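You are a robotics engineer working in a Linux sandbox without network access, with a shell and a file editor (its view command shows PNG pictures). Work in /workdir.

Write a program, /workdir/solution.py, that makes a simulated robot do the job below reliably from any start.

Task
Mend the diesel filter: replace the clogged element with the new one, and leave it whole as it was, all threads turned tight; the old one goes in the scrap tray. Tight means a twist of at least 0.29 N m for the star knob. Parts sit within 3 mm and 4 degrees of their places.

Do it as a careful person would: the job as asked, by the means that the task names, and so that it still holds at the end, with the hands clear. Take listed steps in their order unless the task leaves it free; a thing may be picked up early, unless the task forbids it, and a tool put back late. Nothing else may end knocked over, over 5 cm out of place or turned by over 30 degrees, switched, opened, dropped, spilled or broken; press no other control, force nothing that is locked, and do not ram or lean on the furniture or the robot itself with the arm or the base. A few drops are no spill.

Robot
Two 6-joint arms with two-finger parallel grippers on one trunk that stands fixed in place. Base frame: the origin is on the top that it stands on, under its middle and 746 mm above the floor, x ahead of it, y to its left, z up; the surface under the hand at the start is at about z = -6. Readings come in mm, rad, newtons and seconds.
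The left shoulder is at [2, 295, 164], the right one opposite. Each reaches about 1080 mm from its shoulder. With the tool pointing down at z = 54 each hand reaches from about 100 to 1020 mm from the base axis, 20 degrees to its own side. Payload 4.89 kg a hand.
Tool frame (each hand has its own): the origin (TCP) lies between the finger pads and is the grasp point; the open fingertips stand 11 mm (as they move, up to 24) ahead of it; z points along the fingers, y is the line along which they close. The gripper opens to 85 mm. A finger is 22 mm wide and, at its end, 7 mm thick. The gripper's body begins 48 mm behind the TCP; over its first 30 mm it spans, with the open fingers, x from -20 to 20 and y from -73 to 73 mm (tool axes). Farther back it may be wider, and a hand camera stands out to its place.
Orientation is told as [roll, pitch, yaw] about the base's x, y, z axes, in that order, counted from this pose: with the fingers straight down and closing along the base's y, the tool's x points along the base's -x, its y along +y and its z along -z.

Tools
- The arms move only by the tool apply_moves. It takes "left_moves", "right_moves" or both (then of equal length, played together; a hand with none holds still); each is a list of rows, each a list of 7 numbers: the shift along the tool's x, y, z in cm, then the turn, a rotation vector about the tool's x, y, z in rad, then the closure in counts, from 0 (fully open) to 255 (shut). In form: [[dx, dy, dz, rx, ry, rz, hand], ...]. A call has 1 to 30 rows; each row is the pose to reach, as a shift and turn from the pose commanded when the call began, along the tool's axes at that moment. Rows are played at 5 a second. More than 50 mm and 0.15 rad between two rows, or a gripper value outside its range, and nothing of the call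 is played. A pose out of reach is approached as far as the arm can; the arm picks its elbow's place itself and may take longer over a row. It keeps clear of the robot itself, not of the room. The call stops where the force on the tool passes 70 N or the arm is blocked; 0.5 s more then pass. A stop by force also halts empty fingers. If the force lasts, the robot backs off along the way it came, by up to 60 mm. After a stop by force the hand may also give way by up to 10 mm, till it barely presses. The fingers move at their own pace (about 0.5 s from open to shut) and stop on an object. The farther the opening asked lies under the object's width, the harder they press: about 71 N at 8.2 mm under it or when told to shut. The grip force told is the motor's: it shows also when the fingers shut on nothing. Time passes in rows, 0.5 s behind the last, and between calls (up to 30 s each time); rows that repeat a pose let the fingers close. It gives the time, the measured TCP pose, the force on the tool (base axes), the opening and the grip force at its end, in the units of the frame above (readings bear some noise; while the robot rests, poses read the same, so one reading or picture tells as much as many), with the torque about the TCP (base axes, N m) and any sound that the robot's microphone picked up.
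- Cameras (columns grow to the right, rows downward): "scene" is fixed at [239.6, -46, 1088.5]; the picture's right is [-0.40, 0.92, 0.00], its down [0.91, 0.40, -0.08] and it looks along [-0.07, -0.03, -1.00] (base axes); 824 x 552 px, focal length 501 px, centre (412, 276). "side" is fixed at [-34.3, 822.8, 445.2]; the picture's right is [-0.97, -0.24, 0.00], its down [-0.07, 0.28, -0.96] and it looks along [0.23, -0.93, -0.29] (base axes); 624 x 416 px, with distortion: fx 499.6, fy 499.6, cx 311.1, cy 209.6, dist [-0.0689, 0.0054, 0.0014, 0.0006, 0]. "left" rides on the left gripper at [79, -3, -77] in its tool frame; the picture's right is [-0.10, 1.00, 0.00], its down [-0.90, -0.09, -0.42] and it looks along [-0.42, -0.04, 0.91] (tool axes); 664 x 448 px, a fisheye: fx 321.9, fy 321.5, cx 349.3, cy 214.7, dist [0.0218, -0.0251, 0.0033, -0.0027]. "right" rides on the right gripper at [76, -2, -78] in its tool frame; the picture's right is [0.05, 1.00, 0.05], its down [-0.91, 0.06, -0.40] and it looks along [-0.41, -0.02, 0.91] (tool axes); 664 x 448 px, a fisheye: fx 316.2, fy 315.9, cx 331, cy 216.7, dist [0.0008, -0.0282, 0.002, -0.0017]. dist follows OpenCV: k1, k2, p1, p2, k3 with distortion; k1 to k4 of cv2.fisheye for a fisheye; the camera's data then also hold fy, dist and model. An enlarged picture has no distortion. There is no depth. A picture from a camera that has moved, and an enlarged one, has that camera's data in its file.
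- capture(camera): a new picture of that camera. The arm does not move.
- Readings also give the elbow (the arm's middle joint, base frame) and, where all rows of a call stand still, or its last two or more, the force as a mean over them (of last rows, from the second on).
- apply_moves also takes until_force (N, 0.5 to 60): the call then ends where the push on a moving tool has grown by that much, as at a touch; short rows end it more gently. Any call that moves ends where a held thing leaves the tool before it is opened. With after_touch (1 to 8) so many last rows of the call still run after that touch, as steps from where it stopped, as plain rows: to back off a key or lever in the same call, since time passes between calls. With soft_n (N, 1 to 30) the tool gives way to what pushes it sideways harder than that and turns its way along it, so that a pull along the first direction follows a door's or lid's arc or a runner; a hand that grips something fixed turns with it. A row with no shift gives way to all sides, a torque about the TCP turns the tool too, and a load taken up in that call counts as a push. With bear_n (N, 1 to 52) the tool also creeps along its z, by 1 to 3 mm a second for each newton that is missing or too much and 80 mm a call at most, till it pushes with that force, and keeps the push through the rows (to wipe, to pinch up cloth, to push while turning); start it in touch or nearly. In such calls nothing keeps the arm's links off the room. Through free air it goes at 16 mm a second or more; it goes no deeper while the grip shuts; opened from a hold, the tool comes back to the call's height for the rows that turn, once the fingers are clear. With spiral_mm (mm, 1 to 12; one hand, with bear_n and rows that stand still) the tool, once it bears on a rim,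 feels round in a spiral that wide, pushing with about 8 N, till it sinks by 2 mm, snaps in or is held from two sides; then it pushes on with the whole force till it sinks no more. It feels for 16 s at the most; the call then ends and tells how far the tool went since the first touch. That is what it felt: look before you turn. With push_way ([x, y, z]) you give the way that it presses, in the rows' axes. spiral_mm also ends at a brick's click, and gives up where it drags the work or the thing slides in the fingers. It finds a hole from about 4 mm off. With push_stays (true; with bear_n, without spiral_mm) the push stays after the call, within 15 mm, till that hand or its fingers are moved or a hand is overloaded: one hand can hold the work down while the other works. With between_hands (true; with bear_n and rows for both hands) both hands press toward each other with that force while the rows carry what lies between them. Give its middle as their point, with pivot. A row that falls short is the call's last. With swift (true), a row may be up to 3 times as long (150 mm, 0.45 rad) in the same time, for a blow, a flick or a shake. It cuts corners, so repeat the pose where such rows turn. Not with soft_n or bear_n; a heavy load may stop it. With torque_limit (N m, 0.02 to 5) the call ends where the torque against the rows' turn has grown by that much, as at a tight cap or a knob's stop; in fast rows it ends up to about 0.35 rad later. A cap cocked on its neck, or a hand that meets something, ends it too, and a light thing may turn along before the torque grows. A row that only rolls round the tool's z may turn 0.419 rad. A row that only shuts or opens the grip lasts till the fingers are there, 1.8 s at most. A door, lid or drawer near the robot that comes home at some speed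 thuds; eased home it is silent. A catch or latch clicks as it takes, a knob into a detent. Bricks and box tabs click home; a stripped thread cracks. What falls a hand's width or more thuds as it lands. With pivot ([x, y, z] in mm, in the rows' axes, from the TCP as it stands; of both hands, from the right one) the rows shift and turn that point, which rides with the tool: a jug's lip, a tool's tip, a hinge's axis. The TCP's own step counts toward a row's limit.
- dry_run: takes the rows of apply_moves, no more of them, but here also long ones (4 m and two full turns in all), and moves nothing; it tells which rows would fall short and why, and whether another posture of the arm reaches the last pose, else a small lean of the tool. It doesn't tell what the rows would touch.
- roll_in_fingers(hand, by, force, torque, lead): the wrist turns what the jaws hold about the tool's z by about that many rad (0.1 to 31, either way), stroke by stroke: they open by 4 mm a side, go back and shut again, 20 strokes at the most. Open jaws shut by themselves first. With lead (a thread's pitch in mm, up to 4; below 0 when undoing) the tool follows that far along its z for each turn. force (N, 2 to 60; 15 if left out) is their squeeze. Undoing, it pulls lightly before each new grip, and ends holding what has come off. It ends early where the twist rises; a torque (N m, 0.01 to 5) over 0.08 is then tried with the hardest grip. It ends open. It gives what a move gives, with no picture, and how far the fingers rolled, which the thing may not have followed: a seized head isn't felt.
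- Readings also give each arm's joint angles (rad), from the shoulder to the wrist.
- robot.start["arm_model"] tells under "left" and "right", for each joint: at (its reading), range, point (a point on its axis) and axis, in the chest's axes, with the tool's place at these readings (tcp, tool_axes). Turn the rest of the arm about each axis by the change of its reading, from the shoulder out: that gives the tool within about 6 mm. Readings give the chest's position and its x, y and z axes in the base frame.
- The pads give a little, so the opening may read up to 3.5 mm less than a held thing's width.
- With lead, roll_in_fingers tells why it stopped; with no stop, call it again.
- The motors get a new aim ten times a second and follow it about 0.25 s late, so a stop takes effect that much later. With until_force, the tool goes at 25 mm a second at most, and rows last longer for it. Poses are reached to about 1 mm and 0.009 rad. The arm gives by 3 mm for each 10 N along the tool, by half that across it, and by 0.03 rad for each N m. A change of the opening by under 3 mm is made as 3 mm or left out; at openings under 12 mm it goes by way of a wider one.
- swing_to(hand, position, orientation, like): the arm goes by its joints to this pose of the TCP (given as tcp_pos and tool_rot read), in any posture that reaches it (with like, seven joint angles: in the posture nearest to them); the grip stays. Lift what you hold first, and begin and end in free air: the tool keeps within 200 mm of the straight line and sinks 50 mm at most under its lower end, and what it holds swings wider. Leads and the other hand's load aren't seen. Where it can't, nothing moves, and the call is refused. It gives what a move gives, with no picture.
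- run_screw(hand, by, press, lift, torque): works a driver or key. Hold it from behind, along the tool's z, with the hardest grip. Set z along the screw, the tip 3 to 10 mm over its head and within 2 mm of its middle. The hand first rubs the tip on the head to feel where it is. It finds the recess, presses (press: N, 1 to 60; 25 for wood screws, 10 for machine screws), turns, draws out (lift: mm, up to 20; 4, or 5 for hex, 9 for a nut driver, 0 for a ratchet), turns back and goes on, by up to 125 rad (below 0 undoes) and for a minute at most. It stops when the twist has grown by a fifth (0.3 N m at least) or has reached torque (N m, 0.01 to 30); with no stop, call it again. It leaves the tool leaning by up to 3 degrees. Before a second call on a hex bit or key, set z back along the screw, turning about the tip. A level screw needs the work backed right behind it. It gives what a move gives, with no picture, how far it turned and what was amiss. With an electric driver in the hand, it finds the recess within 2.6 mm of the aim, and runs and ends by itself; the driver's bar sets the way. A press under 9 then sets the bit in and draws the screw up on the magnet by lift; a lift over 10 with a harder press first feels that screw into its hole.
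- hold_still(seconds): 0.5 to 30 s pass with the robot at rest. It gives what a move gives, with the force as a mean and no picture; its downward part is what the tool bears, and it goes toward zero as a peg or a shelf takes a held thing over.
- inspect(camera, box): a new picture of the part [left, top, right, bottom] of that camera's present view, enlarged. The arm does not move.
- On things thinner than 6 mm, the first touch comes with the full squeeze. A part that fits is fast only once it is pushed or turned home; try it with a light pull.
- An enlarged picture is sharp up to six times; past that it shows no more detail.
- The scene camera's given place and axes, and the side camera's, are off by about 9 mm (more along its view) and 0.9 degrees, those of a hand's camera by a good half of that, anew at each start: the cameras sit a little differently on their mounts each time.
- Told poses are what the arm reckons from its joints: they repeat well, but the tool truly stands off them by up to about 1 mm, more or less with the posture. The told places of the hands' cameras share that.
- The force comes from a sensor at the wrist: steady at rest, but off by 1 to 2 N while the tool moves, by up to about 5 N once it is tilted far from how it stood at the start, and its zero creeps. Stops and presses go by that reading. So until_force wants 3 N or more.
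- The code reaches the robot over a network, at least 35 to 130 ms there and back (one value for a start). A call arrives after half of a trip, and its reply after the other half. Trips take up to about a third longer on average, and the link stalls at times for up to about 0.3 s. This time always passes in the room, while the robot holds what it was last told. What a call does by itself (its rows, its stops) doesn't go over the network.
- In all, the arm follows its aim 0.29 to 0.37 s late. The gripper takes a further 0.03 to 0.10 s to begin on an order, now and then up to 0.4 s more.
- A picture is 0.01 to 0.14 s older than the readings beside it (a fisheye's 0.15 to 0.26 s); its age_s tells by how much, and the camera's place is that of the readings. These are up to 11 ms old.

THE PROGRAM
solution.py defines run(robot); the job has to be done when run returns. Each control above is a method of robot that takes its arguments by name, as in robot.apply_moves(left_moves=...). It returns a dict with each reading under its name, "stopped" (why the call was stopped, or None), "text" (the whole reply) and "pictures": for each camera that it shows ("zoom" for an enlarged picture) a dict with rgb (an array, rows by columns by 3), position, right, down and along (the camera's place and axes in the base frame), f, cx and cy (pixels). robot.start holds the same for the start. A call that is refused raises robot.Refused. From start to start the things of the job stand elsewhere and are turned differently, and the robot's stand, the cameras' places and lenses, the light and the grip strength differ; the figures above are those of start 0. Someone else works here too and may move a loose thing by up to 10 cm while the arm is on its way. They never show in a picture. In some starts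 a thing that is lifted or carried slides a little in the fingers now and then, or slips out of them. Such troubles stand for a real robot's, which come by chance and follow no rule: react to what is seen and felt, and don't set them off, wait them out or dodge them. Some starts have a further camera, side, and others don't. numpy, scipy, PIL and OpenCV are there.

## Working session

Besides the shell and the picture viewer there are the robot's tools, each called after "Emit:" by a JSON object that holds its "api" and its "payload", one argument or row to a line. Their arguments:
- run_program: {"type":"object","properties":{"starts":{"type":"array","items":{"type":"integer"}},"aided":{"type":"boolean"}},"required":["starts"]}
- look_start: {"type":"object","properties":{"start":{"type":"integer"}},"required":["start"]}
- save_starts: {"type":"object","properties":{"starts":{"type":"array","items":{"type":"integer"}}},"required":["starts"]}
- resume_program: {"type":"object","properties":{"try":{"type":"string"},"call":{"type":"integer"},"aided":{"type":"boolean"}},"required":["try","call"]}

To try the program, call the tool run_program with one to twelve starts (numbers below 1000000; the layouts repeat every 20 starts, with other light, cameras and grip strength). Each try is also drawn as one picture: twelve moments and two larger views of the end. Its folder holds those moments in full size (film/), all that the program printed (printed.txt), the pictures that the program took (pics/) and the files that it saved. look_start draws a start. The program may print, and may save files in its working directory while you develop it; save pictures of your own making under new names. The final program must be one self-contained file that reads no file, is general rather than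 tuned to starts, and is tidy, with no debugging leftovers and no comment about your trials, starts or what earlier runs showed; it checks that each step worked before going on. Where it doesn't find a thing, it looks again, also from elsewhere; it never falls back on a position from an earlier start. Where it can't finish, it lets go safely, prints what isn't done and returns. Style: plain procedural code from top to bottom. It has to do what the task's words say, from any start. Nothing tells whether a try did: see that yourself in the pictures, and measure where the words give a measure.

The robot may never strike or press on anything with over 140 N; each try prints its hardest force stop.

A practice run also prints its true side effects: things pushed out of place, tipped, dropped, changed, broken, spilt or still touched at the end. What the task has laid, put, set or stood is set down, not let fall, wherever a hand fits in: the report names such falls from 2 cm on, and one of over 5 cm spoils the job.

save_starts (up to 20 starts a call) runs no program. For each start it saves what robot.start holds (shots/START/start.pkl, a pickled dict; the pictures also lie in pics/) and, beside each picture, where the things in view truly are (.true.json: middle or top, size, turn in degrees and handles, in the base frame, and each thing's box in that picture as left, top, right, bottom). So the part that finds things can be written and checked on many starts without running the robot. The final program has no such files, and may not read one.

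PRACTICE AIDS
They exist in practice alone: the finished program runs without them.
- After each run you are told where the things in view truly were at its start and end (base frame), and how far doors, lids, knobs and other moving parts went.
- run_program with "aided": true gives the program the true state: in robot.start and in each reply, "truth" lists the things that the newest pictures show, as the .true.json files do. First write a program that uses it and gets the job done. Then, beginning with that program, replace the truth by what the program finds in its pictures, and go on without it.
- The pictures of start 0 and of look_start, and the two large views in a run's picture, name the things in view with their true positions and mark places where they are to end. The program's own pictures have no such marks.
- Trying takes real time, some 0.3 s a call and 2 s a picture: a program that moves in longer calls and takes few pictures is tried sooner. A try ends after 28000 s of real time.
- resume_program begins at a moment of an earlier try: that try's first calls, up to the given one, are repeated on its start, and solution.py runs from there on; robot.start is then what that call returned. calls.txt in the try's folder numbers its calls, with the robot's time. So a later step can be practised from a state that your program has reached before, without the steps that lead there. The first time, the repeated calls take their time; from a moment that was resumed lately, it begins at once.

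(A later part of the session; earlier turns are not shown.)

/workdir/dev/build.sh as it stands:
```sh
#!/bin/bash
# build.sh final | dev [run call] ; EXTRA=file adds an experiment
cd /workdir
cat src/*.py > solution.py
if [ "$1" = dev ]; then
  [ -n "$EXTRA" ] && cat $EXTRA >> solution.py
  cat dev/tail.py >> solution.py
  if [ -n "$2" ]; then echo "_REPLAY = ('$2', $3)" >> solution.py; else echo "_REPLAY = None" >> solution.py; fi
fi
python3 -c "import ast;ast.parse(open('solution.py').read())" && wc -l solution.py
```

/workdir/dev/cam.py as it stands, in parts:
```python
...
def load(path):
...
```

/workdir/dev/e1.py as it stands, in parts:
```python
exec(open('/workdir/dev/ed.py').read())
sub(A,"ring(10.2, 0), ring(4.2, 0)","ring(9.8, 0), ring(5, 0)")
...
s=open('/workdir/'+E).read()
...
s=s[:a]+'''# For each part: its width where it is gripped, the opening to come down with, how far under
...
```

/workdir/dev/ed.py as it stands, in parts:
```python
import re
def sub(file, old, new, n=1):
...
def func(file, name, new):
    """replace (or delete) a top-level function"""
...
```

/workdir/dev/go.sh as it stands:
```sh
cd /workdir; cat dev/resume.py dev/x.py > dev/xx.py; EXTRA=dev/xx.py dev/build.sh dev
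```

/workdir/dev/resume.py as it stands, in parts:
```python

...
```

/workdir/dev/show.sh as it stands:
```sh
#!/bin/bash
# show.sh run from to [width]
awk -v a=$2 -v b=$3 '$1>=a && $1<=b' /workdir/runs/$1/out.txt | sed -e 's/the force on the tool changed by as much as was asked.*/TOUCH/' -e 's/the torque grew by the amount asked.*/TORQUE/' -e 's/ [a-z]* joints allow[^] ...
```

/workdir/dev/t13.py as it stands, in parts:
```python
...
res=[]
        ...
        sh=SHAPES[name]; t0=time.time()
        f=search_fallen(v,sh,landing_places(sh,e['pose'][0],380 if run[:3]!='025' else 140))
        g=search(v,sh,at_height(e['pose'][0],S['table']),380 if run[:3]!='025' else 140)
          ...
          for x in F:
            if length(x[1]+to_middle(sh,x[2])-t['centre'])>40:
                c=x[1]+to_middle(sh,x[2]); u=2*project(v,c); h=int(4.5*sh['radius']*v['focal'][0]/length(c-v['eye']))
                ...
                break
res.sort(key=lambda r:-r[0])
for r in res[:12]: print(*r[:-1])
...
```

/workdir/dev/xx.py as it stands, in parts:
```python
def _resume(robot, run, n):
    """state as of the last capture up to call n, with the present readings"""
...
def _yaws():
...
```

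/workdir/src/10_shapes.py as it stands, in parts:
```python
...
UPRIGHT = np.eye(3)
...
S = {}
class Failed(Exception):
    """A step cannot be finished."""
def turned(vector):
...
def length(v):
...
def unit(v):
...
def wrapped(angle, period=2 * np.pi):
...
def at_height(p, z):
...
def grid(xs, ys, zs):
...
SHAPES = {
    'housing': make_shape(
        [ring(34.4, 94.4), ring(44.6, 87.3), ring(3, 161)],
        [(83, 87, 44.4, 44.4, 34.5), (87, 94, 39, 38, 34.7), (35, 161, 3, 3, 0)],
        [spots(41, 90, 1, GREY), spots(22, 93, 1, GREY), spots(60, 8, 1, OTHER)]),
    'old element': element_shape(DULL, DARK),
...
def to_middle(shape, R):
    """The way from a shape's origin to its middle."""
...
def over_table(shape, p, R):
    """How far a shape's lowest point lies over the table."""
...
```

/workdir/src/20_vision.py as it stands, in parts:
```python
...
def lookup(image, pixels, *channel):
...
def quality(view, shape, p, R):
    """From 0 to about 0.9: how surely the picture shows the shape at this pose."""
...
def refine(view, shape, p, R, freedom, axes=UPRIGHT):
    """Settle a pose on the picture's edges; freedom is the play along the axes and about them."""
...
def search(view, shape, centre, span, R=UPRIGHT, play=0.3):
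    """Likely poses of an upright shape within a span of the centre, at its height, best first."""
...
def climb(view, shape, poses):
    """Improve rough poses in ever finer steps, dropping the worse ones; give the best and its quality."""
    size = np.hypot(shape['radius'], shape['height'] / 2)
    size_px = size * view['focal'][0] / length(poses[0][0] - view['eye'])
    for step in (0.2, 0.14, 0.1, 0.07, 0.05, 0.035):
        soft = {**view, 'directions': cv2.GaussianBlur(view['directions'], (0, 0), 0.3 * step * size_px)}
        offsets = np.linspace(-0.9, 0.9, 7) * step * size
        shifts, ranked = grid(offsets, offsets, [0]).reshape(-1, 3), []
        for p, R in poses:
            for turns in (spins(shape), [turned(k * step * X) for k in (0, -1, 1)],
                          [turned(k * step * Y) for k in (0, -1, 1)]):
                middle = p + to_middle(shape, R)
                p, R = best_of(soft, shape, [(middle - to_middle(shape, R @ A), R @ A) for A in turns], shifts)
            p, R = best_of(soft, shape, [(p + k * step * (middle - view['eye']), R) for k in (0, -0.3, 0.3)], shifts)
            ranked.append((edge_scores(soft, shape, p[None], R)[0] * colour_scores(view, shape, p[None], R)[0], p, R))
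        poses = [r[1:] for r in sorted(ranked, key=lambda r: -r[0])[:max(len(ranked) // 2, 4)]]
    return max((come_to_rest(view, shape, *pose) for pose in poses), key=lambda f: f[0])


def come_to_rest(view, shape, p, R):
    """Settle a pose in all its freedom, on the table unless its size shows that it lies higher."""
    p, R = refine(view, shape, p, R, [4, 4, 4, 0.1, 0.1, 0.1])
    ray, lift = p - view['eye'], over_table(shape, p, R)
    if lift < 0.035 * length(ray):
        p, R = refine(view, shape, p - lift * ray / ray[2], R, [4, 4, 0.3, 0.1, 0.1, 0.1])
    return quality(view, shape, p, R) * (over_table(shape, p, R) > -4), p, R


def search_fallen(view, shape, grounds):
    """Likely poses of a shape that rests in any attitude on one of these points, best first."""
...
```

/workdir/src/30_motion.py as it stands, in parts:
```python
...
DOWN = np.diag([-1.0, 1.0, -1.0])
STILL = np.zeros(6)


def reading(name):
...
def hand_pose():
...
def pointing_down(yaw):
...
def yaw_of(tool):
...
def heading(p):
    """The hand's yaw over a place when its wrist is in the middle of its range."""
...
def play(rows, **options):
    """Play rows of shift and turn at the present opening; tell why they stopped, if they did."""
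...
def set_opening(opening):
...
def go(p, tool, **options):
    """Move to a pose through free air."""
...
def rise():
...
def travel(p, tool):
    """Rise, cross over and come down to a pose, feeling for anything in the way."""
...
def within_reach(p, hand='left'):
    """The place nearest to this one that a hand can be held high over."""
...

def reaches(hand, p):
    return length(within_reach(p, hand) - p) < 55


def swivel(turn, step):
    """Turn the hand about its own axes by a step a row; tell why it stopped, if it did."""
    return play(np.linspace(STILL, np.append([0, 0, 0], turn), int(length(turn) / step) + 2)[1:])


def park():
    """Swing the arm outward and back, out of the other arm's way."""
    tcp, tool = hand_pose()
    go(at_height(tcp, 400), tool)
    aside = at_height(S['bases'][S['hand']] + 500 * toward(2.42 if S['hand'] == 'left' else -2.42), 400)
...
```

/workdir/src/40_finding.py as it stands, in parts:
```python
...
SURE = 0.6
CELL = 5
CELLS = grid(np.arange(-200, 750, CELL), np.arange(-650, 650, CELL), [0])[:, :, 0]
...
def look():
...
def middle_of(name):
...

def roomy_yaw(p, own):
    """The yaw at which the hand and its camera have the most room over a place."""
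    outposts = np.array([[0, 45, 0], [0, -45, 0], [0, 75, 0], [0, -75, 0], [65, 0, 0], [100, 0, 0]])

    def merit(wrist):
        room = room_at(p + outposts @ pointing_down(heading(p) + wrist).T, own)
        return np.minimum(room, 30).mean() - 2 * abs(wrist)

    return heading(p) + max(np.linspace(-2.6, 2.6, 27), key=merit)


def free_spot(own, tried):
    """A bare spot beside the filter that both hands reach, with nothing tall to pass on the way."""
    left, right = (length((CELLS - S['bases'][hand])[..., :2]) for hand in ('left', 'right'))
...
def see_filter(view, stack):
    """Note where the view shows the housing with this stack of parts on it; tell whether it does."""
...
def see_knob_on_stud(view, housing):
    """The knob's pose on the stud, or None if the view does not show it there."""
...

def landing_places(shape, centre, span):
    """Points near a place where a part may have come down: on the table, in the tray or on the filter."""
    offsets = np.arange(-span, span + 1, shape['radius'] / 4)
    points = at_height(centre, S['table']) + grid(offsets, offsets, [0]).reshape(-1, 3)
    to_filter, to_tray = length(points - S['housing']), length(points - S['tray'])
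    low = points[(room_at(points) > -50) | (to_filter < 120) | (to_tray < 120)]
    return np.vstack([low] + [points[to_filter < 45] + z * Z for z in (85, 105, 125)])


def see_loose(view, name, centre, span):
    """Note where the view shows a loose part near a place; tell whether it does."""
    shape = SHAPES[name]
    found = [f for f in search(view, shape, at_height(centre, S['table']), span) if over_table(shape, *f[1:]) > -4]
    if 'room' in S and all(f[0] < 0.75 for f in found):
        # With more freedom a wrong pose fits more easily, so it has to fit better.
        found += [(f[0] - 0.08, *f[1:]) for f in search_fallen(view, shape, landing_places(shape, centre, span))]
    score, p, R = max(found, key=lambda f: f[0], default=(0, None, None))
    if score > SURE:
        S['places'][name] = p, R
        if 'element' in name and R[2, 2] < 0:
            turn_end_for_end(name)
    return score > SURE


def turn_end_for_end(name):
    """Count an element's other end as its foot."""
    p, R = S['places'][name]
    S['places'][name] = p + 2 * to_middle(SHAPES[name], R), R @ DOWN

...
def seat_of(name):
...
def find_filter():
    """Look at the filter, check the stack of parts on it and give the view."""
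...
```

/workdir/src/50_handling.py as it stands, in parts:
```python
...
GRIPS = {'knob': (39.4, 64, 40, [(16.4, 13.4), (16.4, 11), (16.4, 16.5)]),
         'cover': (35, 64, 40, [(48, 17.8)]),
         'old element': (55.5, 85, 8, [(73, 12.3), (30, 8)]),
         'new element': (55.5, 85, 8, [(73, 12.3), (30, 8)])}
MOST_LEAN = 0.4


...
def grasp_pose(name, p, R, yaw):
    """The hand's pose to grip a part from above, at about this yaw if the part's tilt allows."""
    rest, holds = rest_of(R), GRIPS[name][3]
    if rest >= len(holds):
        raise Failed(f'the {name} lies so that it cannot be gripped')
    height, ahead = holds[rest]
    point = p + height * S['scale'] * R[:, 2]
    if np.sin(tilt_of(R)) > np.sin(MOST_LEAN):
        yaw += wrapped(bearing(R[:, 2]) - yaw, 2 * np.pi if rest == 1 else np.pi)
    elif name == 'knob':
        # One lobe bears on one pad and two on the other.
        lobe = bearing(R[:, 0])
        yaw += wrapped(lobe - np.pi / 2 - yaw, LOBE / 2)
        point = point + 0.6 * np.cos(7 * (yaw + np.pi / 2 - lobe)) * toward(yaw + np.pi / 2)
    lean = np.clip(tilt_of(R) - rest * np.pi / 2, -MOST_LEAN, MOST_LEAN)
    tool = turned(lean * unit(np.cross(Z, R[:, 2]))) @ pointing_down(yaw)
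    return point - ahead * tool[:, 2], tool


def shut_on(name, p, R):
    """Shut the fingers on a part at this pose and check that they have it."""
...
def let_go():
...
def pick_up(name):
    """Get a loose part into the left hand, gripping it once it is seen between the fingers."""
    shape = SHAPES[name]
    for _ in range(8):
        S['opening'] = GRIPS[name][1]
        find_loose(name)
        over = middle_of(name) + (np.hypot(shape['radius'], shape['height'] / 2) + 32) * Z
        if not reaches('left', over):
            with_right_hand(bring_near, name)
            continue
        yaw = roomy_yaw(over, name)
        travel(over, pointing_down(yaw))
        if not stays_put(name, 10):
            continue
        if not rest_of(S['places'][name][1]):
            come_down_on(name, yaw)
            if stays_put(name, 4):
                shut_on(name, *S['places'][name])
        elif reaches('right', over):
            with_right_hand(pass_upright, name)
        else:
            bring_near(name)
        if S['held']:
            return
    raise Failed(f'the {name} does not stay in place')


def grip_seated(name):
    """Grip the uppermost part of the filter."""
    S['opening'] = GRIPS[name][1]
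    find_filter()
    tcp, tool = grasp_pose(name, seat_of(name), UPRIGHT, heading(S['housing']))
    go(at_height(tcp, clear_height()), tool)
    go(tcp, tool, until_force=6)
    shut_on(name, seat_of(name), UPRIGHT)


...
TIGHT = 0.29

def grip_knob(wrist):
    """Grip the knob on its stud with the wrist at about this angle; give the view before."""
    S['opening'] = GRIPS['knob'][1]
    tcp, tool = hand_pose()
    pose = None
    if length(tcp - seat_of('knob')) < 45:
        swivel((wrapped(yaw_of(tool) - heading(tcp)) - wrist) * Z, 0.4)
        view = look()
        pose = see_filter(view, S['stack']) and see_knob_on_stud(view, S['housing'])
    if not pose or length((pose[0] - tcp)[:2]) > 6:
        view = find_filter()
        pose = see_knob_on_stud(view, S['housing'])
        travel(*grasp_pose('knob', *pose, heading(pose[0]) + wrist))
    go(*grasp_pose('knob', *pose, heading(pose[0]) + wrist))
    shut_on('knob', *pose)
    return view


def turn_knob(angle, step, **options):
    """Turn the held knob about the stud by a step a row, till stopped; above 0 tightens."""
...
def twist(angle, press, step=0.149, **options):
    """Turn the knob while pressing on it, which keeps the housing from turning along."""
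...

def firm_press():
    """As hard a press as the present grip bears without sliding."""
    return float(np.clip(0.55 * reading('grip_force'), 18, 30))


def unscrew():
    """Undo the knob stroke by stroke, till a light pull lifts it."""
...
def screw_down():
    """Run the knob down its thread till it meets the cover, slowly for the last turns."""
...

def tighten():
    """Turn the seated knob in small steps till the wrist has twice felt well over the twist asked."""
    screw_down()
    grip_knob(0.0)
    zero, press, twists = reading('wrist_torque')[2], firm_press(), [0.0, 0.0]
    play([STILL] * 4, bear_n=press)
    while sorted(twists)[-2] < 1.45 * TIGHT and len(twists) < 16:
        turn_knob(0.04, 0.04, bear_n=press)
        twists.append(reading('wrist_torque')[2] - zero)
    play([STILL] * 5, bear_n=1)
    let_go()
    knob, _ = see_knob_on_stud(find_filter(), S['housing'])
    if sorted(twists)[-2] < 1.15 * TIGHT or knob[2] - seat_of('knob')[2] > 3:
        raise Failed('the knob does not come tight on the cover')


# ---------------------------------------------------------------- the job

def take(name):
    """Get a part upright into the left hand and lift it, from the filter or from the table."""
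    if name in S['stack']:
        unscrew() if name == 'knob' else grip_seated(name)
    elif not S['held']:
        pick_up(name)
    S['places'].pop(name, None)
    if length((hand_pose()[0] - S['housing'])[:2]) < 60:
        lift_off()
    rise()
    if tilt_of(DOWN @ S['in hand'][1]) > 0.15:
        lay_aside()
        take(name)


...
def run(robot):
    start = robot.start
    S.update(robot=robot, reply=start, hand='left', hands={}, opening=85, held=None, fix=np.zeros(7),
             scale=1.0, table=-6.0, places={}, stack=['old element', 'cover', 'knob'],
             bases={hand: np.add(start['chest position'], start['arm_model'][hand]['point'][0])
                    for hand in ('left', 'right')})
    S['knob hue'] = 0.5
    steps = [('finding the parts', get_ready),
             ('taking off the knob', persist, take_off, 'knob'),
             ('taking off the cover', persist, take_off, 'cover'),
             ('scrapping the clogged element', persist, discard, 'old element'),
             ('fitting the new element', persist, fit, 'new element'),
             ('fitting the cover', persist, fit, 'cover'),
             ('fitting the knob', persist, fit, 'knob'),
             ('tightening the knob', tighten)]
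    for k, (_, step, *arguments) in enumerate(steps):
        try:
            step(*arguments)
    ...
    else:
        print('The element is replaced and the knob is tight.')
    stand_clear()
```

```bash
cd /workdir && cat dev/tight.py | head -30; timeout 100 python3 dev/tight.py '031*'; grep -n '!!' runs/031_start68/out.txt | head -1
```

```text
import pickle,sys,glob,numpy as np
w=lambda a:int((a+180)%360-180)
for run in sorted(glob.glob('runs/'+sys.argv[1])):
    log=[e for e in pickle.load(open(run+'/log.pkl','rb')) if 'tighten' in e['label']]
    c=[i for i,e in enumerate(log) if e['kind']=='capture']
    if len(c)<3: continue
    y=[(log[i]['truth']['diesel filter housing']['yaw'],log[i]['truth']['star knob']['yaw']) for i in c[-3:]]
    st=[e['reply'] for e in log[c[-3]+1:c[-2]]]; ti=[e['reply'] for e in log[c[-2]+1:c[-1]]]
    print(run[5:].replace('start',''),'grip %.0f'%st[1]['left_grip_force'],'| stroke hand %d dz %.1f Tz %.2f plate %d knob %d'%(-np.degrees((st[2]['left_tool_rot'][2]-st[3]['left_tool_rot'][2])%(2*np.pi)),st[3]['left_tcp_pos'][2]-st[2]['left_tcp_pos'][2],st[3]['left_wrist_torque'][2],w(y[1][0]-y[0][0]),-((y[0][1]-y[1][1])%360)),
      '| steps hand %d dz %.1f plate %d knob %d'%(w(np.degrees(ti[-4]['left_tool_rot'][2]-ti[1]['left_tool_rot'][2])),ti[-4]['left_tcp_pos'][2]-ti[1]['left_tcp_pos'][2],w(y[2][0]-y[1][0]),w(y[2][1]-y[1][1])),' '.join('%.0f'%(100*r['left_wrist_torque'][2]) for r in ti[2:-4][:12]))
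031_64 grip 61 | stroke hand -74 dz -0.6 Tz -0.11 plate 0 knob -75 | steps hand -15 dz -0.6 plate 0 knob -17 18 29 35 33 48 53 62 60
031_65 grip 93 | stroke hand -100 dz -0.3 Tz -0.09 plate -1 knob -101 | steps hand -22 dz -2.4 plate -4 knob -24 -16 24 11 26 8 17 45 21 22 6 64
031_66 grip 39 | stroke hand -128 dz -0.4 Tz 0.02 plate 0 knob -243 | steps hand -22 dz -0.8 plate -1 knob -22 14 24 28 32 30 45 45 50 51 61 72
031_68 grip 84 | stroke hand -76 dz -0.4 Tz -0.09 plate 0 knob -76 | steps hand -24 dz -3.6 plate -2 knob -26 -18 0 -12 -16 -21 17 27 -12 49 69 48 70
031_69 grip 34 | stroke hand -127 dz -0.8 Tz -0.10 plate 0 knob -129 | steps hand -8 dz -0.3 plate 0 knob -9 0 14 28 31 37
031_70 grip 84 | stroke hand -128 dz -0.5 Tz 0.01 plate 1 knob -161 | steps hand -31 dz -1.1 plate -17 knob -33 13 14 13 2 19 -8 9 38 19 26 6 32
248:159   356        !! come_down_on Failed('the hand did not get to [ 261. -472.  112.]: out of reach')
```

View /workdir/dev/b.png

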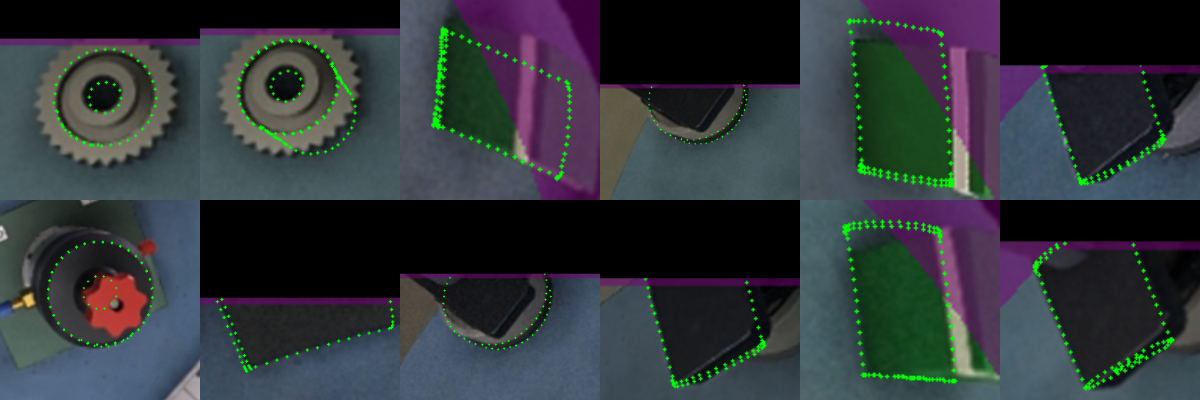

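```bash
cd /workdir && dev/show.sh 031_start68 152 160 250 | grep -v "= search"; echo; dev/show.sh 031_start68 184 225 130 | grep  ">\|!!\|see_l"; echo; cat runs/013_start36/printed.txt | cut -c1-250 | head -20
```

```text
152 330 = see_loose new element True [ 261.36 -472.44 -6.46] [0. 0. 1.] err [ 0.36 0.56 -0.05] 0
152 330 > with_right_hand new element
153 330 . 5 [231.9,-340.6,379.9] [0.0,-0.002,1.026] F [0.4,0.1,0.5] Tz -0.01 w 85.1 0.1 
154 332 . 24 [566.5,293.9,506.8] [-0.002,0.002,1.007] F [0.7,-0.7,0.0] Tz 0.0 w 85.1 0.1 
155 338 . 13 [339.2,599.7,600.6] [0.002,-0.003,0.998] F [0.9,-0.2,0.4] Tz 0.01 w 85.1 0.0 
155 341 > bring_near new element
155 341 > come_down_on new element -1.36709277804063
156 341 . 24 [266.2,-595.0,402.0] [0.0,0.002,-1.646] F [-0.4,-0.1,0.1] Tz -0.01 w 85.1 0.0 
157 347 . 5 [262.2,-473.4,401.0] [0.005,0.0,-1.37] F [-0.4,-0.1,0.1] Tz -0.01 w 85.1 0.1 
158 349 . 6 [262.2,-473.0,214.9] [0.005,0.0,-1.37] F [-0.2,0.1,0.3] Tz -0.01 w 85.1 0.0 
159 351 . 4 {'uf': 8} [261.0,-472.5,119.1] [0.005,0.0,-1.37] F [0.1,0.4,-0.1] Tz -0.01 w 85.1 0.1 right hand out of reach,approached as far as the arm can: row 3 (row 3: the arm would meet the robot's body; short by 7.0 mm and 0.0 rad)
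159 356 !! come_down_on Failed('the hand did not get to [ 261. -472. 112.]: out of reach')
159 356 > park
160 356 . 9 [260.3,-472.2,400.5] [0.007,0.0,-1.37] F [-0.6,0.3,-0.6] Tz -0.03 w 85.1 0.1 

188 431 > take new element
188 431 > pick_up new element
188 431 > find_loose new element
190 434 = see_loose new element True [ 261.58 -472.58 -6.47] [0. 0. 1.] err [ 0.58 0.42 -0.05] 0
190 434 > with_right_hand new element
193 446 > bring_near new element
193 446 > come_down_on new element -1.3664359135038515
197 459 !! come_down_on Failed('the hand did not get to [ 262. -473. 112.]: out of reach')
197 459 > park
201 471 > check_seat new element
207 483 > take new element
207 483 > pick_up new element
207 483 > find_loose new element
209 486 = see_loose new element True [ 261.66 -472.3 -6.61] [0. 0. 1.] err [ 0.66 0.7 -0.2 ] 0
209 486 > with_right_hand new element
212 497 > bring_near new element
212 497 > come_down_on new element -1.5650157999834229
218 516 > leave_as_it_lay new element
224 536 > park

plate -114 rel 60
-48 [0.12, 0.13, 0.17, 0.14, 0.06] [-3.9, -2.3, 0.9] 41.1 plate -116 rel 60
-51 [-0.08, -0.05, -0.02, -0.07, 0.03] [-3.4, -2.0, 2.3] 40.7 plate -119 rel 59
-54 [-0.05, -0.09, 0.02, 0.02, 0.07] [2.7, 0.4, -5.1] 40.7 plate -120 rel 57
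-56 [0.08, 0.15, 0.01, 0.14, 0.17] [-6.1, -0.9, 4.3] 40.7 plate -121 rel 55
-59 [0.31, 0.27, 0.04, -0.14, 0.37] [-4.1, -2.5, 0.4] 40.7 plate -122 rel 52
-63 [0.18, -0.06, -0.04, 0.1, -0.09] [-7.3, -2.1, -2.1] 40.7 plate -126 rel 52
-65 [-0.12, 0.04, -0.04, -0.11, -0.13] [-8.0, -0.5, -0.3] 40.3 plate -130 rel 53
-68 [0.0, 0.16, -0.19, -0.02, -0.12] [6.0, 0.4, -0.8] 40.3 plate -134 rel 54
back
-65 [0.18, -0.03, -0.08, 0.15, -0.13] [3.5, -4.0, -10.2] 40.3 plate -133 rel 56
-63 [-0.1, -0.08, 0.32, 0.15, 0.02] [-0.6, -0.5, -9.9] 40.3 plate -131 rel 57
-60 [0.02, -0.07, 0.22, -0.17, 0.24] [-6.5, 2.2, -0.3] 40.3 plate -131 rel 60
-57 [-0.08, 0.12, -0.13, -0.09, -0.17] [-3.7, 1.9, -4.2] 40.3 plate -134 rel 65
-54 [-0.13, 0.02, 0.11, 0.11, 0.12] [4.2, -2.0, -10.6] 40.3 plate -132 rel 66
-51 [0.03, 0.03, -0.06, 0.03, 0.0] [1.3, -0.2, -3.3] 40.3 plate -130 rel 66
-48 [-0.04, -0.03, 0.02, -0.01, 0.03] [1.2, 1.2, -3.9] 40.3 plate -129 rel 69
-45 [-0.01, -0.01, 0.04, 0.04, 0.04] [0.4, 0.7, -3.2] 40.3 plate -129 rel 71
-43 [-0.01, 0.03, 0.04, 0.04, 0.04] [0.3, 0.9, -4.0] 40.3 plate -129 rel 74
-40 [-0.04, -0.03, -0.03, -0.04, -0.03] [0.5, 0.9, -3.4] 40.3 plate -129 rel 77
```

```bash
cd /workdir && python3 - <<'EOF'
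import json,glob,os,pickle,numpy as np
out=[]
for d in sorted(glob.glob('shots/*'),key=lambda s:int(s.split('/')[-1])):
    th={}
    for f in glob.glob(d+'/pics/*.true.json'):
        j=json.load(open(f)); j=j if isinstance(j,list) else j.get('things',j)
        for t in j: th[t['name']]=t
    p=np.array(th['element']['centre'][:2]); t=np.array(th.get('scrap tray',th.get('scrap')).get('centre',[0,0])[:2])
    out.append('%s:%d,%d L%d R%d tray L%d'%(d.split('/')[-1],*p,np.linalg.norm(p-[60,420]),np.linalg.norm(p-[60,-420]),np.linalg.norm(t-[60,420])))
print(' | '.join(out))
# moves by someone else
for run in sorted(glob.glob('runs/01[012]*')+glob.glob('runs/031*')):
    log=pickle.load(open(run+'/log.pkl','rb')); last={}; ms=[]
    for e in log:
        if e['kind']!='capture': continue
        for n,k in (('element','new element'),('star knob','knob'),('filter cover','cover'),('scrap tray',''),('diesel filter housing',''),('timing gear',''),('diesel element carton','')):
            t=e['truth'].get(n)
            if e['S']['held']==k or (t and k and t['foot_top_z'][0]>12): last.pop(n,None); continue
            if not t: continue
            c=np.array(t['centre'][:2])
            if n in last and np.linalg.norm(c-last[n])>14: ms.append('%s@%d %d->(%d,%d)'%(n.split()[-1],e['n'],np.linalg.norm(c-last[n]),*c))
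            last[n]=c
    if ms: print(run[5:],ms)
EOF
```

```text
0:91,-223 L643 R199 tray L305 | 1:-1,-276 L698 R156 tray L424 | 2:217,-35 L481 R415 tray L328 | 3:250,-230 L677 R268 tray L424 | 4:315,-289 L753 R286 tray L389 | 5:199,-202 L637 R258 tray L319 | 6:449,-211 L741 R441 tray L370 | 7:247,-139 L589 R337 tray L407 | 8:251,-386 L828 R194 tray L424 | 9:189,-221 L653 R237 tray L424 | 10:398,-238 L739 R383 tray L319 | 11:233,-273 L714 R227 tray L343 | 12:215,-325 L760 R181 tray L424 | 13:219,-264 L702 R222 tray L424 | 14:240,-261 L704 R240 tray L287 | 15:414,-195 L709 R419 tray L424 | 16:255,-344 L788 R209 tray L342 | 17:227,-194 L636 R281 tray L346 | 18:273,-273 L724 R258 tray L296 | 19:217,-286 L723 R206 tray L424
011_start29 ['element@193 15->(175,-224)', 'knob@242 62->(284,-234)']
011_start31 ['element@149 17->(216,-268)', 'element@180 30->(311,232)']
012_start31 ['element@102 26->(217,-294)']
012_start35 ['element@131 98->(424,-293)', 'housing@316 14->(286,13)']
012_start38 ['knob@182 100->(319,-241)']
012_start43 ['knob@218 87->(369,25)']
012_start60 ['cover@152 69->(227,-300)']
031_start64 ['element@167 79->(244,-254)']
031_start68 ['element@149 87->(261,-473)', 'element@231 260->(386,-245)']
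031_start70 ['element@140 77->(337,-190)']
```

```bash
cd /workdir && cat > /tmp/e.py <<'EOF'
exec(open('/workdir/dev/ed.py').read())
sub(C, '''def reaches(hand, p):
    return length(within_reach(p, hand) - p) < 55
''', '''def reaches(hand, p):
    return length(within_reach(p, hand) - p) < 55


def stretch_to(p):
    """How far the hand has to lean out to get to a place."""
    return np.clip((length((p - S['bases'][S['hand']])[:2]) - 830) / 240, 0, MOST_LEAN)


def reaching(p, yaw):
    """The hand's attitude over a place: straight down, or leaning out if the place is far."""
    return pointing_down(yaw) @ turned(-stretch_to(p) * np.cos(yaw - heading(p)) * Y)
''')
sub(C, "STILL = np.zeros(6)\n", "STILL = np.zeros(6)\nMOST_LEAN = 0.4\n")
sub(E, "MOST_LEAN = 0.4\n", "")
sub(E, "unit(np.cross(Z, R[:, 2]))) @ pointing_down(yaw)", "unit(np.cross(Z, R[:, 2]))) @ reaching(p, yaw)")
sub(E, "        if not reaches('left', over):", "        if reaches('right', over) and not reaches('left', over):")
sub(E, "        travel(over, pointing_down(yaw))", "        travel(over, reaching(over, yaw))")
func(D, 'roomy_yaw', '''
def roomy_yaw(p, own):
    """The yaw at which the hand and its camera have the most room over a place."""
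    outposts = np.array([[0, 45, 0], [0, -45, 0], [0, 75, 0], [0, -75, 0], [65, 0, 0], [100, 0, 0]])

    def merit(wrist):
        points = p + outposts @ pointing_down(heading(p) + wrist).T
        to_arms = min(length((points - base)[:, :2]).min() for base in S['bases'].values())
        return (np.minimum(room_at(points, own), 30).mean() + min(to_arms, 170)
                - (2 + 500 * stretch_to(p)) * abs(wrist))

    return heading(p) + max(np.linspace(-2.6, 2.6, 27), key=merit)
''')
func(B, 'come_to_rest', '''
def come_to_rest(view, shape, p, R):
    """Settle a pose in all its freedom: on the table, unless its size shows that it lies on the filter."""
    p, R = refine(view, shape, p, R, [4, 4, 4, 0.1, 0.1, 0.1])
    ray, lift = p - view['eye'], over_table(shape, p, R)
    if lift < 0.035 * length(ray) or length((p - S['housing'])[:2]) > 120:
        p, R = refine(view, shape, p - lift * ray / ray[2], R, [4, 4, 0.3, 0.1, 0.1, 0.1])
    return quality(view, shape, p, R) * (over_table(shape, p, R) > -4), p, R
''')
func(D, 'landing_places', '''
def landing_places(shape, centre, span):
    """Points near a place where a part may have come down, on the table or on the filter."""
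    offsets = np.arange(-span, span + 1, shape['radius'] / 4)
    points = at_height(centre, S['table']) + grid(offsets, offsets, [0]).reshape(-1, 3)
    on_filter = points[length(points - S['housing']) < 45]
    return np.vstack([points] + [on_filter + z * Z for z in (85, 105, 125)])


def may_lie(name, points):
    """Whether a part may lie at these points; a dark one is not looked for among other things."""
    if name in ('knob', 'new element'):
        return np.ones(points.shape[:-1], bool)
    return ((mapped_room(points) > 0) | (length((points - S['housing'])[..., :2]) < 130)
            | (length((points - S['tray'])[..., :2]) < 110))
''')
func(D, 'room_at', '''
def mapped_room(points):
    return lookup(S['room'], (points - CELLS[0, 0])[..., 1::-1] / CELL)


def room_at(points, own=None):
    """The distance from places on the table to the nearest thing but the named part."""
    room = mapped_room(points)
    things = [(middle_of(name), SHAPES[name]['radius']) for name in S['places'] if name != own]
    for p, radius in things + [(S['housing'], 85), (S['tray'], 85)]:
        room = np.minimum(room, length((points - p)[..., :2]) - radius)
    return room
''')
func(D, 'see_loose', '''
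def see_loose(view, name, centre, span):
    """Note where the view shows a loose part near a place; tell whether it does."""
    shape = SHAPES[name]
    found = [(score, p, R) for score, p, R in search(view, shape, at_height(centre, S['table']), span)
             if over_table(shape, p, R) > -4 and may_lie(name, p)]
    if 'room' in S and all(f[0] < 0.75 for f in found):
        grounds = landing_places(shape, centre, span)
        # With more freedom a wrong pose fits more easily, so it has to fit better.
        found += [(score - 0.08, p, R)
                  for score, p, R in search_fallen(view, shape, grounds[may_lie(name, grounds)])
                  if may_lie(name, p + to_middle(shape, R))]
    score, p, R = max(found, key=lambda f: f[0], default=(0, None, None))
    if score > SURE:
        S['places'][name] = p, R
        if 'element' in name and R[2, 2] < 0:
            turn_end_for_end(name)
    return score > SURE
''')
sub('dev/t13.py', "f=search_fallen(v,sh,landing_places(sh,e['pose'][0],380 if run[:3]!='025' else 140))", "G=landing_places(sh,e['pose'][0],380 if run[:3]!='025' else 140); f=search_fallen(v,sh,G[may_lie(name,G)]); T.append(time.time()-t0)")
sub('dev/t13.py', "res=[]\n", "res=[]; T=[]\n")
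sub('dev/t13.py', "-t['centre'])>40:", "-t['centre'])>40 and may_lie(name,x[1]+to_middle(sh,x[2])):")
sub('dev/t13.py', "res.sort(", "print('time',max(T)); res.sort(")
EOF
python3 /tmp/e.py; (timeout 1500 python3 dev/t13.py '012*' 'new element' b.png > /tmp/b.txt 2>&1;  timeout 1500 python3 dev/t13.py '012*' 'old element,cover' c.png > /tmp/c.txt 2>&1 ) & 
cd /workdir; dev/show.sh 031_start70 268 299 150 | grep -v "= search"
```

```text
268 522 = see_knob_on_stud gap 1.0 true 140.0 plate -28.0 knob 154.0
268 522 = see_filter ['new element','cover','knob'] True [317.21 4.36 -0.75] err [ 0.21 -0.64 0.25]
268 522 = see_knob_on_stud gap 1.0 true 140.0 plate -28.0 knob 154.0
269 522 . 2 [316.5,4.7,170.7] [0.0,-0.002,1.487] F [0.2,-0.7,-0.2] Tz -0.05 w 64.4 0.2 
270 523 . 1 [316.4,5.0,171.3] [-0.002,-0.002,1.489] F [2.2,-1.1,2.2] Tz -0.04 w 38.8 84.3 
271 525 . 4 {'bear_n': 30.0} [316.8,4.2,171.1] [-0.002,-0.002,1.489] F [-3.3,2.5,29.4] Tz -0.03 w 38.8 84.6 
272 526 . 30 {'bear_n': 30.0,'torque_limit': 0.12} [317.2,3.9,170.6] [0.004,-0.005,-0.747] F [-5.0,-0.2,31.4] Tz 0.01 w 38.8 84.3 
273 533 . 29 {'bear_n': 30.0,'torque_limit': 0.12} [317.0,4.5,170.6] [0.009,-0.01,-1.316] F [-0.4,-1.4,0.1] Tz 0.0 w 38.8 84.6 row 9: TORQUE
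274 536 . 5 {'bear_n': 1} [317.1,4.5,170.6] [0.009,-0.012,-1.316] F [3.7,-3.0,0.2] Tz -0.01 w 38.8 84.4 
275 537 . 1 [317.1,4.6,170.5] [0.009,-0.012,-1.316] F [-0.3,-0.4,0.0] Tz -0.03 w 64.4 0.0 
275 539 > grip_knob 0.0
276 539 . 2 [317.1,4.6,170.6] [0.004,-0.018,-0.735] F [-0.5,-1.2,-0.7] Tz -0.04 w 64.4 0.0 
277 540 = see_knob_on_stud gap -0.7 true 140.0 plate -27.0 knob -7.0
277 540 = see_filter ['new element','cover','knob'] True [318.09 3.56 -0.75] err [ 0.09 -0.44 0.25]
277 540 = see_knob_on_stud gap -0.7 true 140.0 plate -27.0 knob -7.0
278 540 . 3 [318.2,3.2,168.4] [-0.002,0.0,-0.873] F [0.3,-1.6,-0.4] Tz -0.03 w 64.4 0.1 
279 541 . 1 [318.1,3.1,168.9] [-0.002,0.0,-0.873] F [-1.3,-1.8,-0.9] Tz -0.06 w 38.8 84.0 
280 542 . 4 {'bear_n': 30.0} [319.2,2.0,168.8] [0.0,-0.003,-0.873] F [2.7,0.2,27.0] Tz 0.13 w 38.8 84.2 
281 544 . 1 {'bear_n': 30.0} [319.1,1.3,168.7] [0.0,-0.007,-0.908] F [3.1,0.7,29.5] Tz 0.14 w 38.8 84.3 
282 545 . 1 {'bear_n': 30.0} [319.6,1.4,168.6] [0.0,-0.007,-0.947] F [4.0,-0.2,28.2] Tz 0.13 w 38.8 84.9 
283 546 . 1 {'bear_n': 30.0} [319.3,1.5,168.4] [0.0,-0.006,-0.989] F [1.4,-1.4,30.2] Tz 0.02 w 38.8 84.3 
284 546 . 1 {'bear_n': 30.0} [319.0,1.4,168.3] [-0.002,-0.007,-1.024] F [-1.8,-3.5,29.2] Tz 0.19 w 38.8 83.6 
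285 547 . 1 {'bear_n': 30.0} [318.6,0.8,168.2] [0.0,-0.007,-1.068] F [-0.8,1.2,32.9] Tz -0.08 w 38.8 84.1 
286 548 . 1 {'bear_n': 30.0} [318.7,1.3,168.5] [-0.002,-0.007,-1.105] F [-3.5,-2.8,28.3] Tz 0.09 w 38.8 83.6 
287 549 . 1 {'bear_n': 30.0} [319.4,1.4,168.1] [0.0,-0.005,-1.141] F [-0.3,-0.8,26.6] Tz 0.38 w 38.8 84.1 
288 550 . 1 {'bear_n': 30.0} [319.0,1.8,168.1] [0.0,-0.005,-1.18] F [-2.3,0.9,30.2] Tz 0.19 w 38.8 83.7 
289 550 . 1 {'bear_n': 30.0} [318.7,1.3,168.2] [0.0,-0.005,-1.221] F [-1.4,0.8,34.5] Tz 0.26 w 38.8 82.9 
290 551 . 1 {'bear_n': 30.0} [319.2,1.7,168.2] [0.0,-0.005,-1.258] F [1.4,1.3,33.0] Tz 0.06 w 38.8 83.1 
291 552 . 1 {'bear_n': 30.0} [318.9,1.0,167.9] [0.0,-0.004,-1.297] F [0.5,-3.0,24.8] Tz 0.32 w 38.8 81.9 
292 553 . 1 {'bear_n': 30.0} [318.3,1.3,168.2] [-0.002,-0.005,-1.342] F [-2.5,0.9,31.4] Tz 0.26 w 38.8 82.0 
293 554 . 1 {'bear_n': 30.0} [318.7,1.0,168.1] [0.0,-0.007,-1.381] F [-1.0,-1.1,34.3] Tz 0.18 w 38.8 82.3 
294 555 . 1 {'bear_n': 30.0} [318.1,1.8,168.1] [-0.002,-0.007,-1.417] F [-0.6,-1.1,26.3] Tz 0.38 w 38.8 81.4 
295 556 . 5 {'bear_n': 1} [316.6,2.8,167.8] [-0.002,-0.002,-1.431] F [3.2,-1.8,2.1] Tz -0.07 w 38.8 81.9 
296 557 . 1 [316.6,2.8,167.8] [-0.004,-0.002,-1.431] F [-0.3,-1.2,-0.1] Tz -0.06 w 64.0 0.1 
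296 558 > find_filter
297 558 . 4 [316.7,2.8,210.9] [-0.004,0.0,-1.431] F [0.4,-2.0,-0.2] Tz -0.07 w 64.0 0.1 
298 560 . 7 [355.4,-30.2,221.2] [-0.002,0.004,-0.742] F [-0.2,-0.9,-0.2] Tz -0.04 w 64.0 0.0 
299 562 = see_knob_on_stud gap -2.1 true 140.0 plate -44.0 knob -40.0
299 562 = see_filter ['new element','cover','knob'] True [315.61 3.41 -0.75] err [-0.39 -0.59 0.25]
299 562 = see_knob_on_stud gap -2.1 true 140.0 plate -44.0 knob -40.0
299 562 > stand_clear
```

```bash
cd /workdir && cat > dev/x.py <<'EOF'
def run(robot):
    _resume(robot, '031_start70', 277)
    print(_yaws())
    zero = reading('wrist_torque')[2]
    shut_on('knob', seat_of('knob'), UPRIGHT)
    w, F = reading('width'), reading('grip_force')
    set_opening(w - 2.0); print(w, F, '->', reading('width'), reading('grip_force'))
    play([STILL] * 4, bear_n=18)
    for k in range(11):
        turn_knob(0.04, 0.04, bear_n=18)
        print('%.2f' % (reading('wrist_torque')[2] - zero), reading('force'), reading('width'), reading('grip_force'), _yaws() if k % 3 == 1 else '')
    play([STILL] * 5, bear_n=1); let_go(); print(_yaws()); rise()
EOF
dev/go.sh
```

```text
1581 solution.py
```

Emit:
{"api": "resume_program", "payload": {
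  "try": "031_start70",
  "call": 278,
  "aided": true
}}

```text
start 70: the program ran to its end; ended at 560 s after 23 calls; force stops 0; side effects: none; picture: runs/032_start70/film.png
truly, at the start (base frame, mm): diesel filter housing middle [328.0, 10.0, 79.0], turned -27.0 degrees; element middle [398.0, -238.0, 41.0], turned 108.0 degrees; filter cover middle [328.0, 10.0, 112.0], turned -27.0 degrees; star knob middle [329.0, 11.0, 153.0], turned 28.0 degrees; scrap top [327.0, 245.0, 3.0], turned -106.0 degrees; leaflet middle [610.0, -2.0, 124.0], turned -100.0 degrees; diesel element carton middle [616.0, 381.0, 46.0], turned 153.0 degrees; scrap tray middle [327.0, 245.0, 17.0], turned -106.0 degrees
truly, at the end (base frame, mm): diesel filter housing middle [317.0, 3.0, 79.0], turned -38.0 degrees; element middle [317.0, 3.0, 74.0], turned 110.0 degrees; filter cover middle [317.0, 3.0, 112.0], turned -41.0 degrees; star knob middle [317.0, 3.0, 152.0], turned -31.0 degrees; clogged element middle [328.0, 245.0, 45.0], turned 77.0 degrees; scrap top [327.0, 245.0, 3.0], turned -106.0 degrees; leaflet middle [610.0, -2.0, 124.0], turned -100.0 degrees; scrap tray middle [327.0, 245.0, 17.0], turned -106.0 degrees; timing gear middle [123.0, 232.0, 12.0], turned -108.0 degrees
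plate -27 rel 20
38.8 83.9 -> 38.8 21.3
0.22 [0.3, 1.5, 16.7] 38.8 21.8 
0.24 [0.1, 1.2, 18.4] 38.8 21.9 plate -27 rel 16
0.26 [-1.4, 0.7, 19.2] 38.8 22.2 
0.37 [-0.5, -2.0, 19.3] 38.8 22.2 
0.39 [-0.2, -2.3, 16.4] 38.8 22.2 plate -27 rel 10
0.38 [-0.5, -0.6, 19.8] 38.8 22.4 
0.31 [0.3, 1.0, 16.4] 38.8 22.8 
0.31 [0.0, -2.7, 18.2] 38.8 22.1 plate -32 rel 8
0.29 [0.7, -0.8, 18.2] 38.8 22.2 
0.34 [-0.4, 0.2, 18.5] 38.8 22.5 
0.39 [1.6, -1.6, 15.6] 38.8 22.1 plate -38 rel 8
plate -38 rel 7
calls 23 cpu 0
```

```bash
cd /workdir && sed -i 's/w - 2.0/w - 4.0/; s/bear_n=18/bear_n=30/' dev/x.py; dev/go.sh
```

```text
1581 solution.py
```

Emit:
{"api": "resume_program", "payload": {
  "try": "031_start70",
  "call": 278,
  "aided": true
}}

```text
start 70: the program ran to its end; ended at 559 s after 23 calls; force stops 0; side effects: none; picture: runs/033_start70/film.png
truly, at the start (base frame, mm): diesel filter housing middle [328.0, 10.0, 79.0], turned -27.0 degrees; element middle [398.0, -238.0, 41.0], turned 108.0 degrees; filter cover middle [328.0, 10.0, 112.0], turned -27.0 degrees; star knob middle [329.0, 11.0, 153.0], turned 28.0 degrees; scrap top [327.0, 245.0, 3.0], turned -106.0 degrees; leaflet middle [610.0, -2.0, 124.0], turned -100.0 degrees; diesel element carton middle [616.0, 381.0, 46.0], turned 153.0 degrees; scrap tray middle [327.0, 245.0, 17.0], turned -106.0 degrees
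truly, at the end (base frame, mm): diesel filter housing middle [316.0, 3.0, 79.0], turned -35.0 degrees; filter cover middle [316.0, 2.0, 112.0], turned -38.0 degrees; star knob middle [317.0, 2.0, 152.0], turned -32.0 degrees; clogged element middle [328.0, 245.0, 45.0], turned 77.0 degrees; scrap top [327.0, 245.0, 3.0], turned -106.0 degrees; leaflet middle [610.0, -2.0, 124.0], turned -100.0 degrees; scrap tray middle [327.0, 245.0, 17.0], turned -106.0 degrees; timing gear middle [123.0, 232.0, 12.0], turned -108.0 degrees
plate -27 rel 20
38.8 83.9 -> 38.8 37.0
0.09 [-2.8, 0.9, 29.2] 38.8 37.4 
0.31 [-1.7, 0.1, 28.2] 38.8 37.4 plate -27 rel 16
0.35 [-1.1, 0.7, 31.1] 38.8 37.1 
0.41 [-1.6, -0.7, 29.9] 38.8 37.6 
0.44 [0.5, 0.7, 29.4] 38.8 38.1 plate -27 rel 9
0.40 [-0.7, -0.1, 28.7] 38.8 37.8 
0.41 [-1.3, 0.3, 32.4] 38.8 37.6 
0.37 [-0.8, -0.4, 29.1] 38.8 37.4 plate -28 rel 4
0.43 [-0.2, -1.2, 31.0] 38.8 37.3 
0.57 [-0.8, -1.1, 28.7] 38.8 37.4 
0.51 [0.1, -1.2, 29.7] 38.8 37.8 plate -34 rel 3
plate -35 rel 3
calls 23 cpu 0
```

```bash
cd /workdir && cat > /tmp/e.py <<'EOF'
exec(open('/workdir/dev/ed.py').read())
func(E, 'grip_knob', '''
def grip_knob(wrist):
    """Grip the knob on its stud with the wrist at about this angle."""
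    S['opening'] = GRIPS['knob'][1]
    tcp, tool = hand_pose()
    pose = None
    if length(tcp - seat_of('knob')) < 45:
        swivel((wrapped(yaw_of(tool) - heading(tcp)) - wrist) * Z, 0.4)
        view = look()
        pose = see_filter(view, S['stack']) and see_knob_on_stud(view, S['housing'])
    if not pose or length((pose[0] - tcp)[:2]) > 6:
        pose = see_knob_on_stud(find_filter(), S['housing'])
        travel(*grasp_pose('knob', *pose, heading(pose[0]) + wrist))
    go(*grasp_pose('knob', *pose, heading(pose[0]) + wrist))
    shut_on('knob', *pose)
    if reading('grip_force') > 52:
        # A squeeze of about 45 N lets the wrist feel the twist.
        set_opening(reading('width') - 420 / reading('grip_force'))
''')
func(E, 'firm_press', '''
def firm_press():
    """As hard a press as the present grip bears without sliding."""
    return float(np.clip(0.58 * reading('grip_force'), 20, 28))
''')
func(E, 'tighten', '''
def tighten():
    """Turn the seated knob in small steps till the wrist has twice felt well over the twist asked."""
    screw_down()
    zero = reading('wrist_torque')[2]
    grip_knob(0.0)
    height, press, twists = hand_pose()[0][2], firm_press(), [0.0, 0.0]
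    play([STILL] * 4, bear_n=press)
    while sorted(twists)[-2] < 1.45 * TIGHT and len(twists) < 16:
        if len(twists) > 7 and hand_pose()[0][2] > height - 4:
            press += 2.5
        turn_knob(0.04, 0.04, bear_n=press)
        twists.append(reading('wrist_torque')[2] - zero)
    play([STILL] * 5, bear_n=1)
    let_go()
    knob, _ = see_knob_on_stud(find_filter(), S['housing'])
    if sorted(twists)[-2] < 1.15 * TIGHT or knob[2] - seat_of('knob')[2] > 3:
        raise Failed('the knob does not come tight on the cover')
    print(f'The knob is turned to {sorted(twists)[-2]:.2f} N m.')
''')
sub(E, "        unscrew() if name == 'knob' else grip_seated(name)\n    elif not S['held']:", "        grip_seated(name)\n    elif not S['held']:")
sub(E, "    if name in S['stack']:\n        grip_seated(name)", "    if name == 'knob' and name in S['stack']:\n        unscrew()\n    elif name in S['stack']:\n        grip_seated(name)")
sub(E, "        print('The element is replaced and the knob is tight.')", "        print('The element is replaced and the filter is whole again.')")
EOF
python3 /tmp/e.py; dev/build.sh dev; cat /tmp/b.txt /tmp/c.txt
```

```text
1564 solution.py
time 6.01357626914978
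0.53 f new element 012_start61 5 [361. -75.  39.] 0
0.45 f new element 012_start36 5 [487.  54.  51.] 0
0.44 f new element 012_start38 5 [529. 145.  42.] -1
0.41 f new element 012_start53 5 [381. 136.  41.] -1
0.39 f new element 012_start39 5 [504.  65.  35.] 0
0.38 f new element 012_start31 5 [516. 152.  49.] 3
0.36 f new element 012_start43 5 [570. 264.  43.] 0
0.27 u new element 012_start53 5 [373. 137.  35.] 0
0.26 u new element 012_start38 5 [511. 143.  35.] 0
0.24 u new element 012_start39 5 [407. 184.  31.] 0
0.24 u new element 012_start61 5 [388.  54.  31.] 0
0.23 u new element 012_start43 5 [429. 117.  35.] 0
time 8.118298530578613
0.83 f old element 012_start38 7 [341.  17. 167.] 125
0.81 f old element 012_start39 7 [226. -69. 193.] 155
0.8 f old element 012_start53 7 [231. -24. 193.] 154
0.79 f old element 012_start39 9 [ 230. -116.  194.] 159
0.75 f old element 012_start47 9 [ 363. -154.  179.] 129
0.75 f old element 012_start61 7 [176. -78. 197.] 158
0.74 f old element 012_start35 9 [279. -31. 209.] 165
0.74 f old element 012_start36 9 [ 288. -151.  203.] 154
0.74 f old element 012_start42 5 [497. -84.  42.] 0
0.73 f old element 012_start35 7 [294.  27. 178.] 136
0.73 f old element 012_start53 5 [222.  28. 168.] 132
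0.71 f old element 012_start43 9 [ 221. -107.  201.] 163
```

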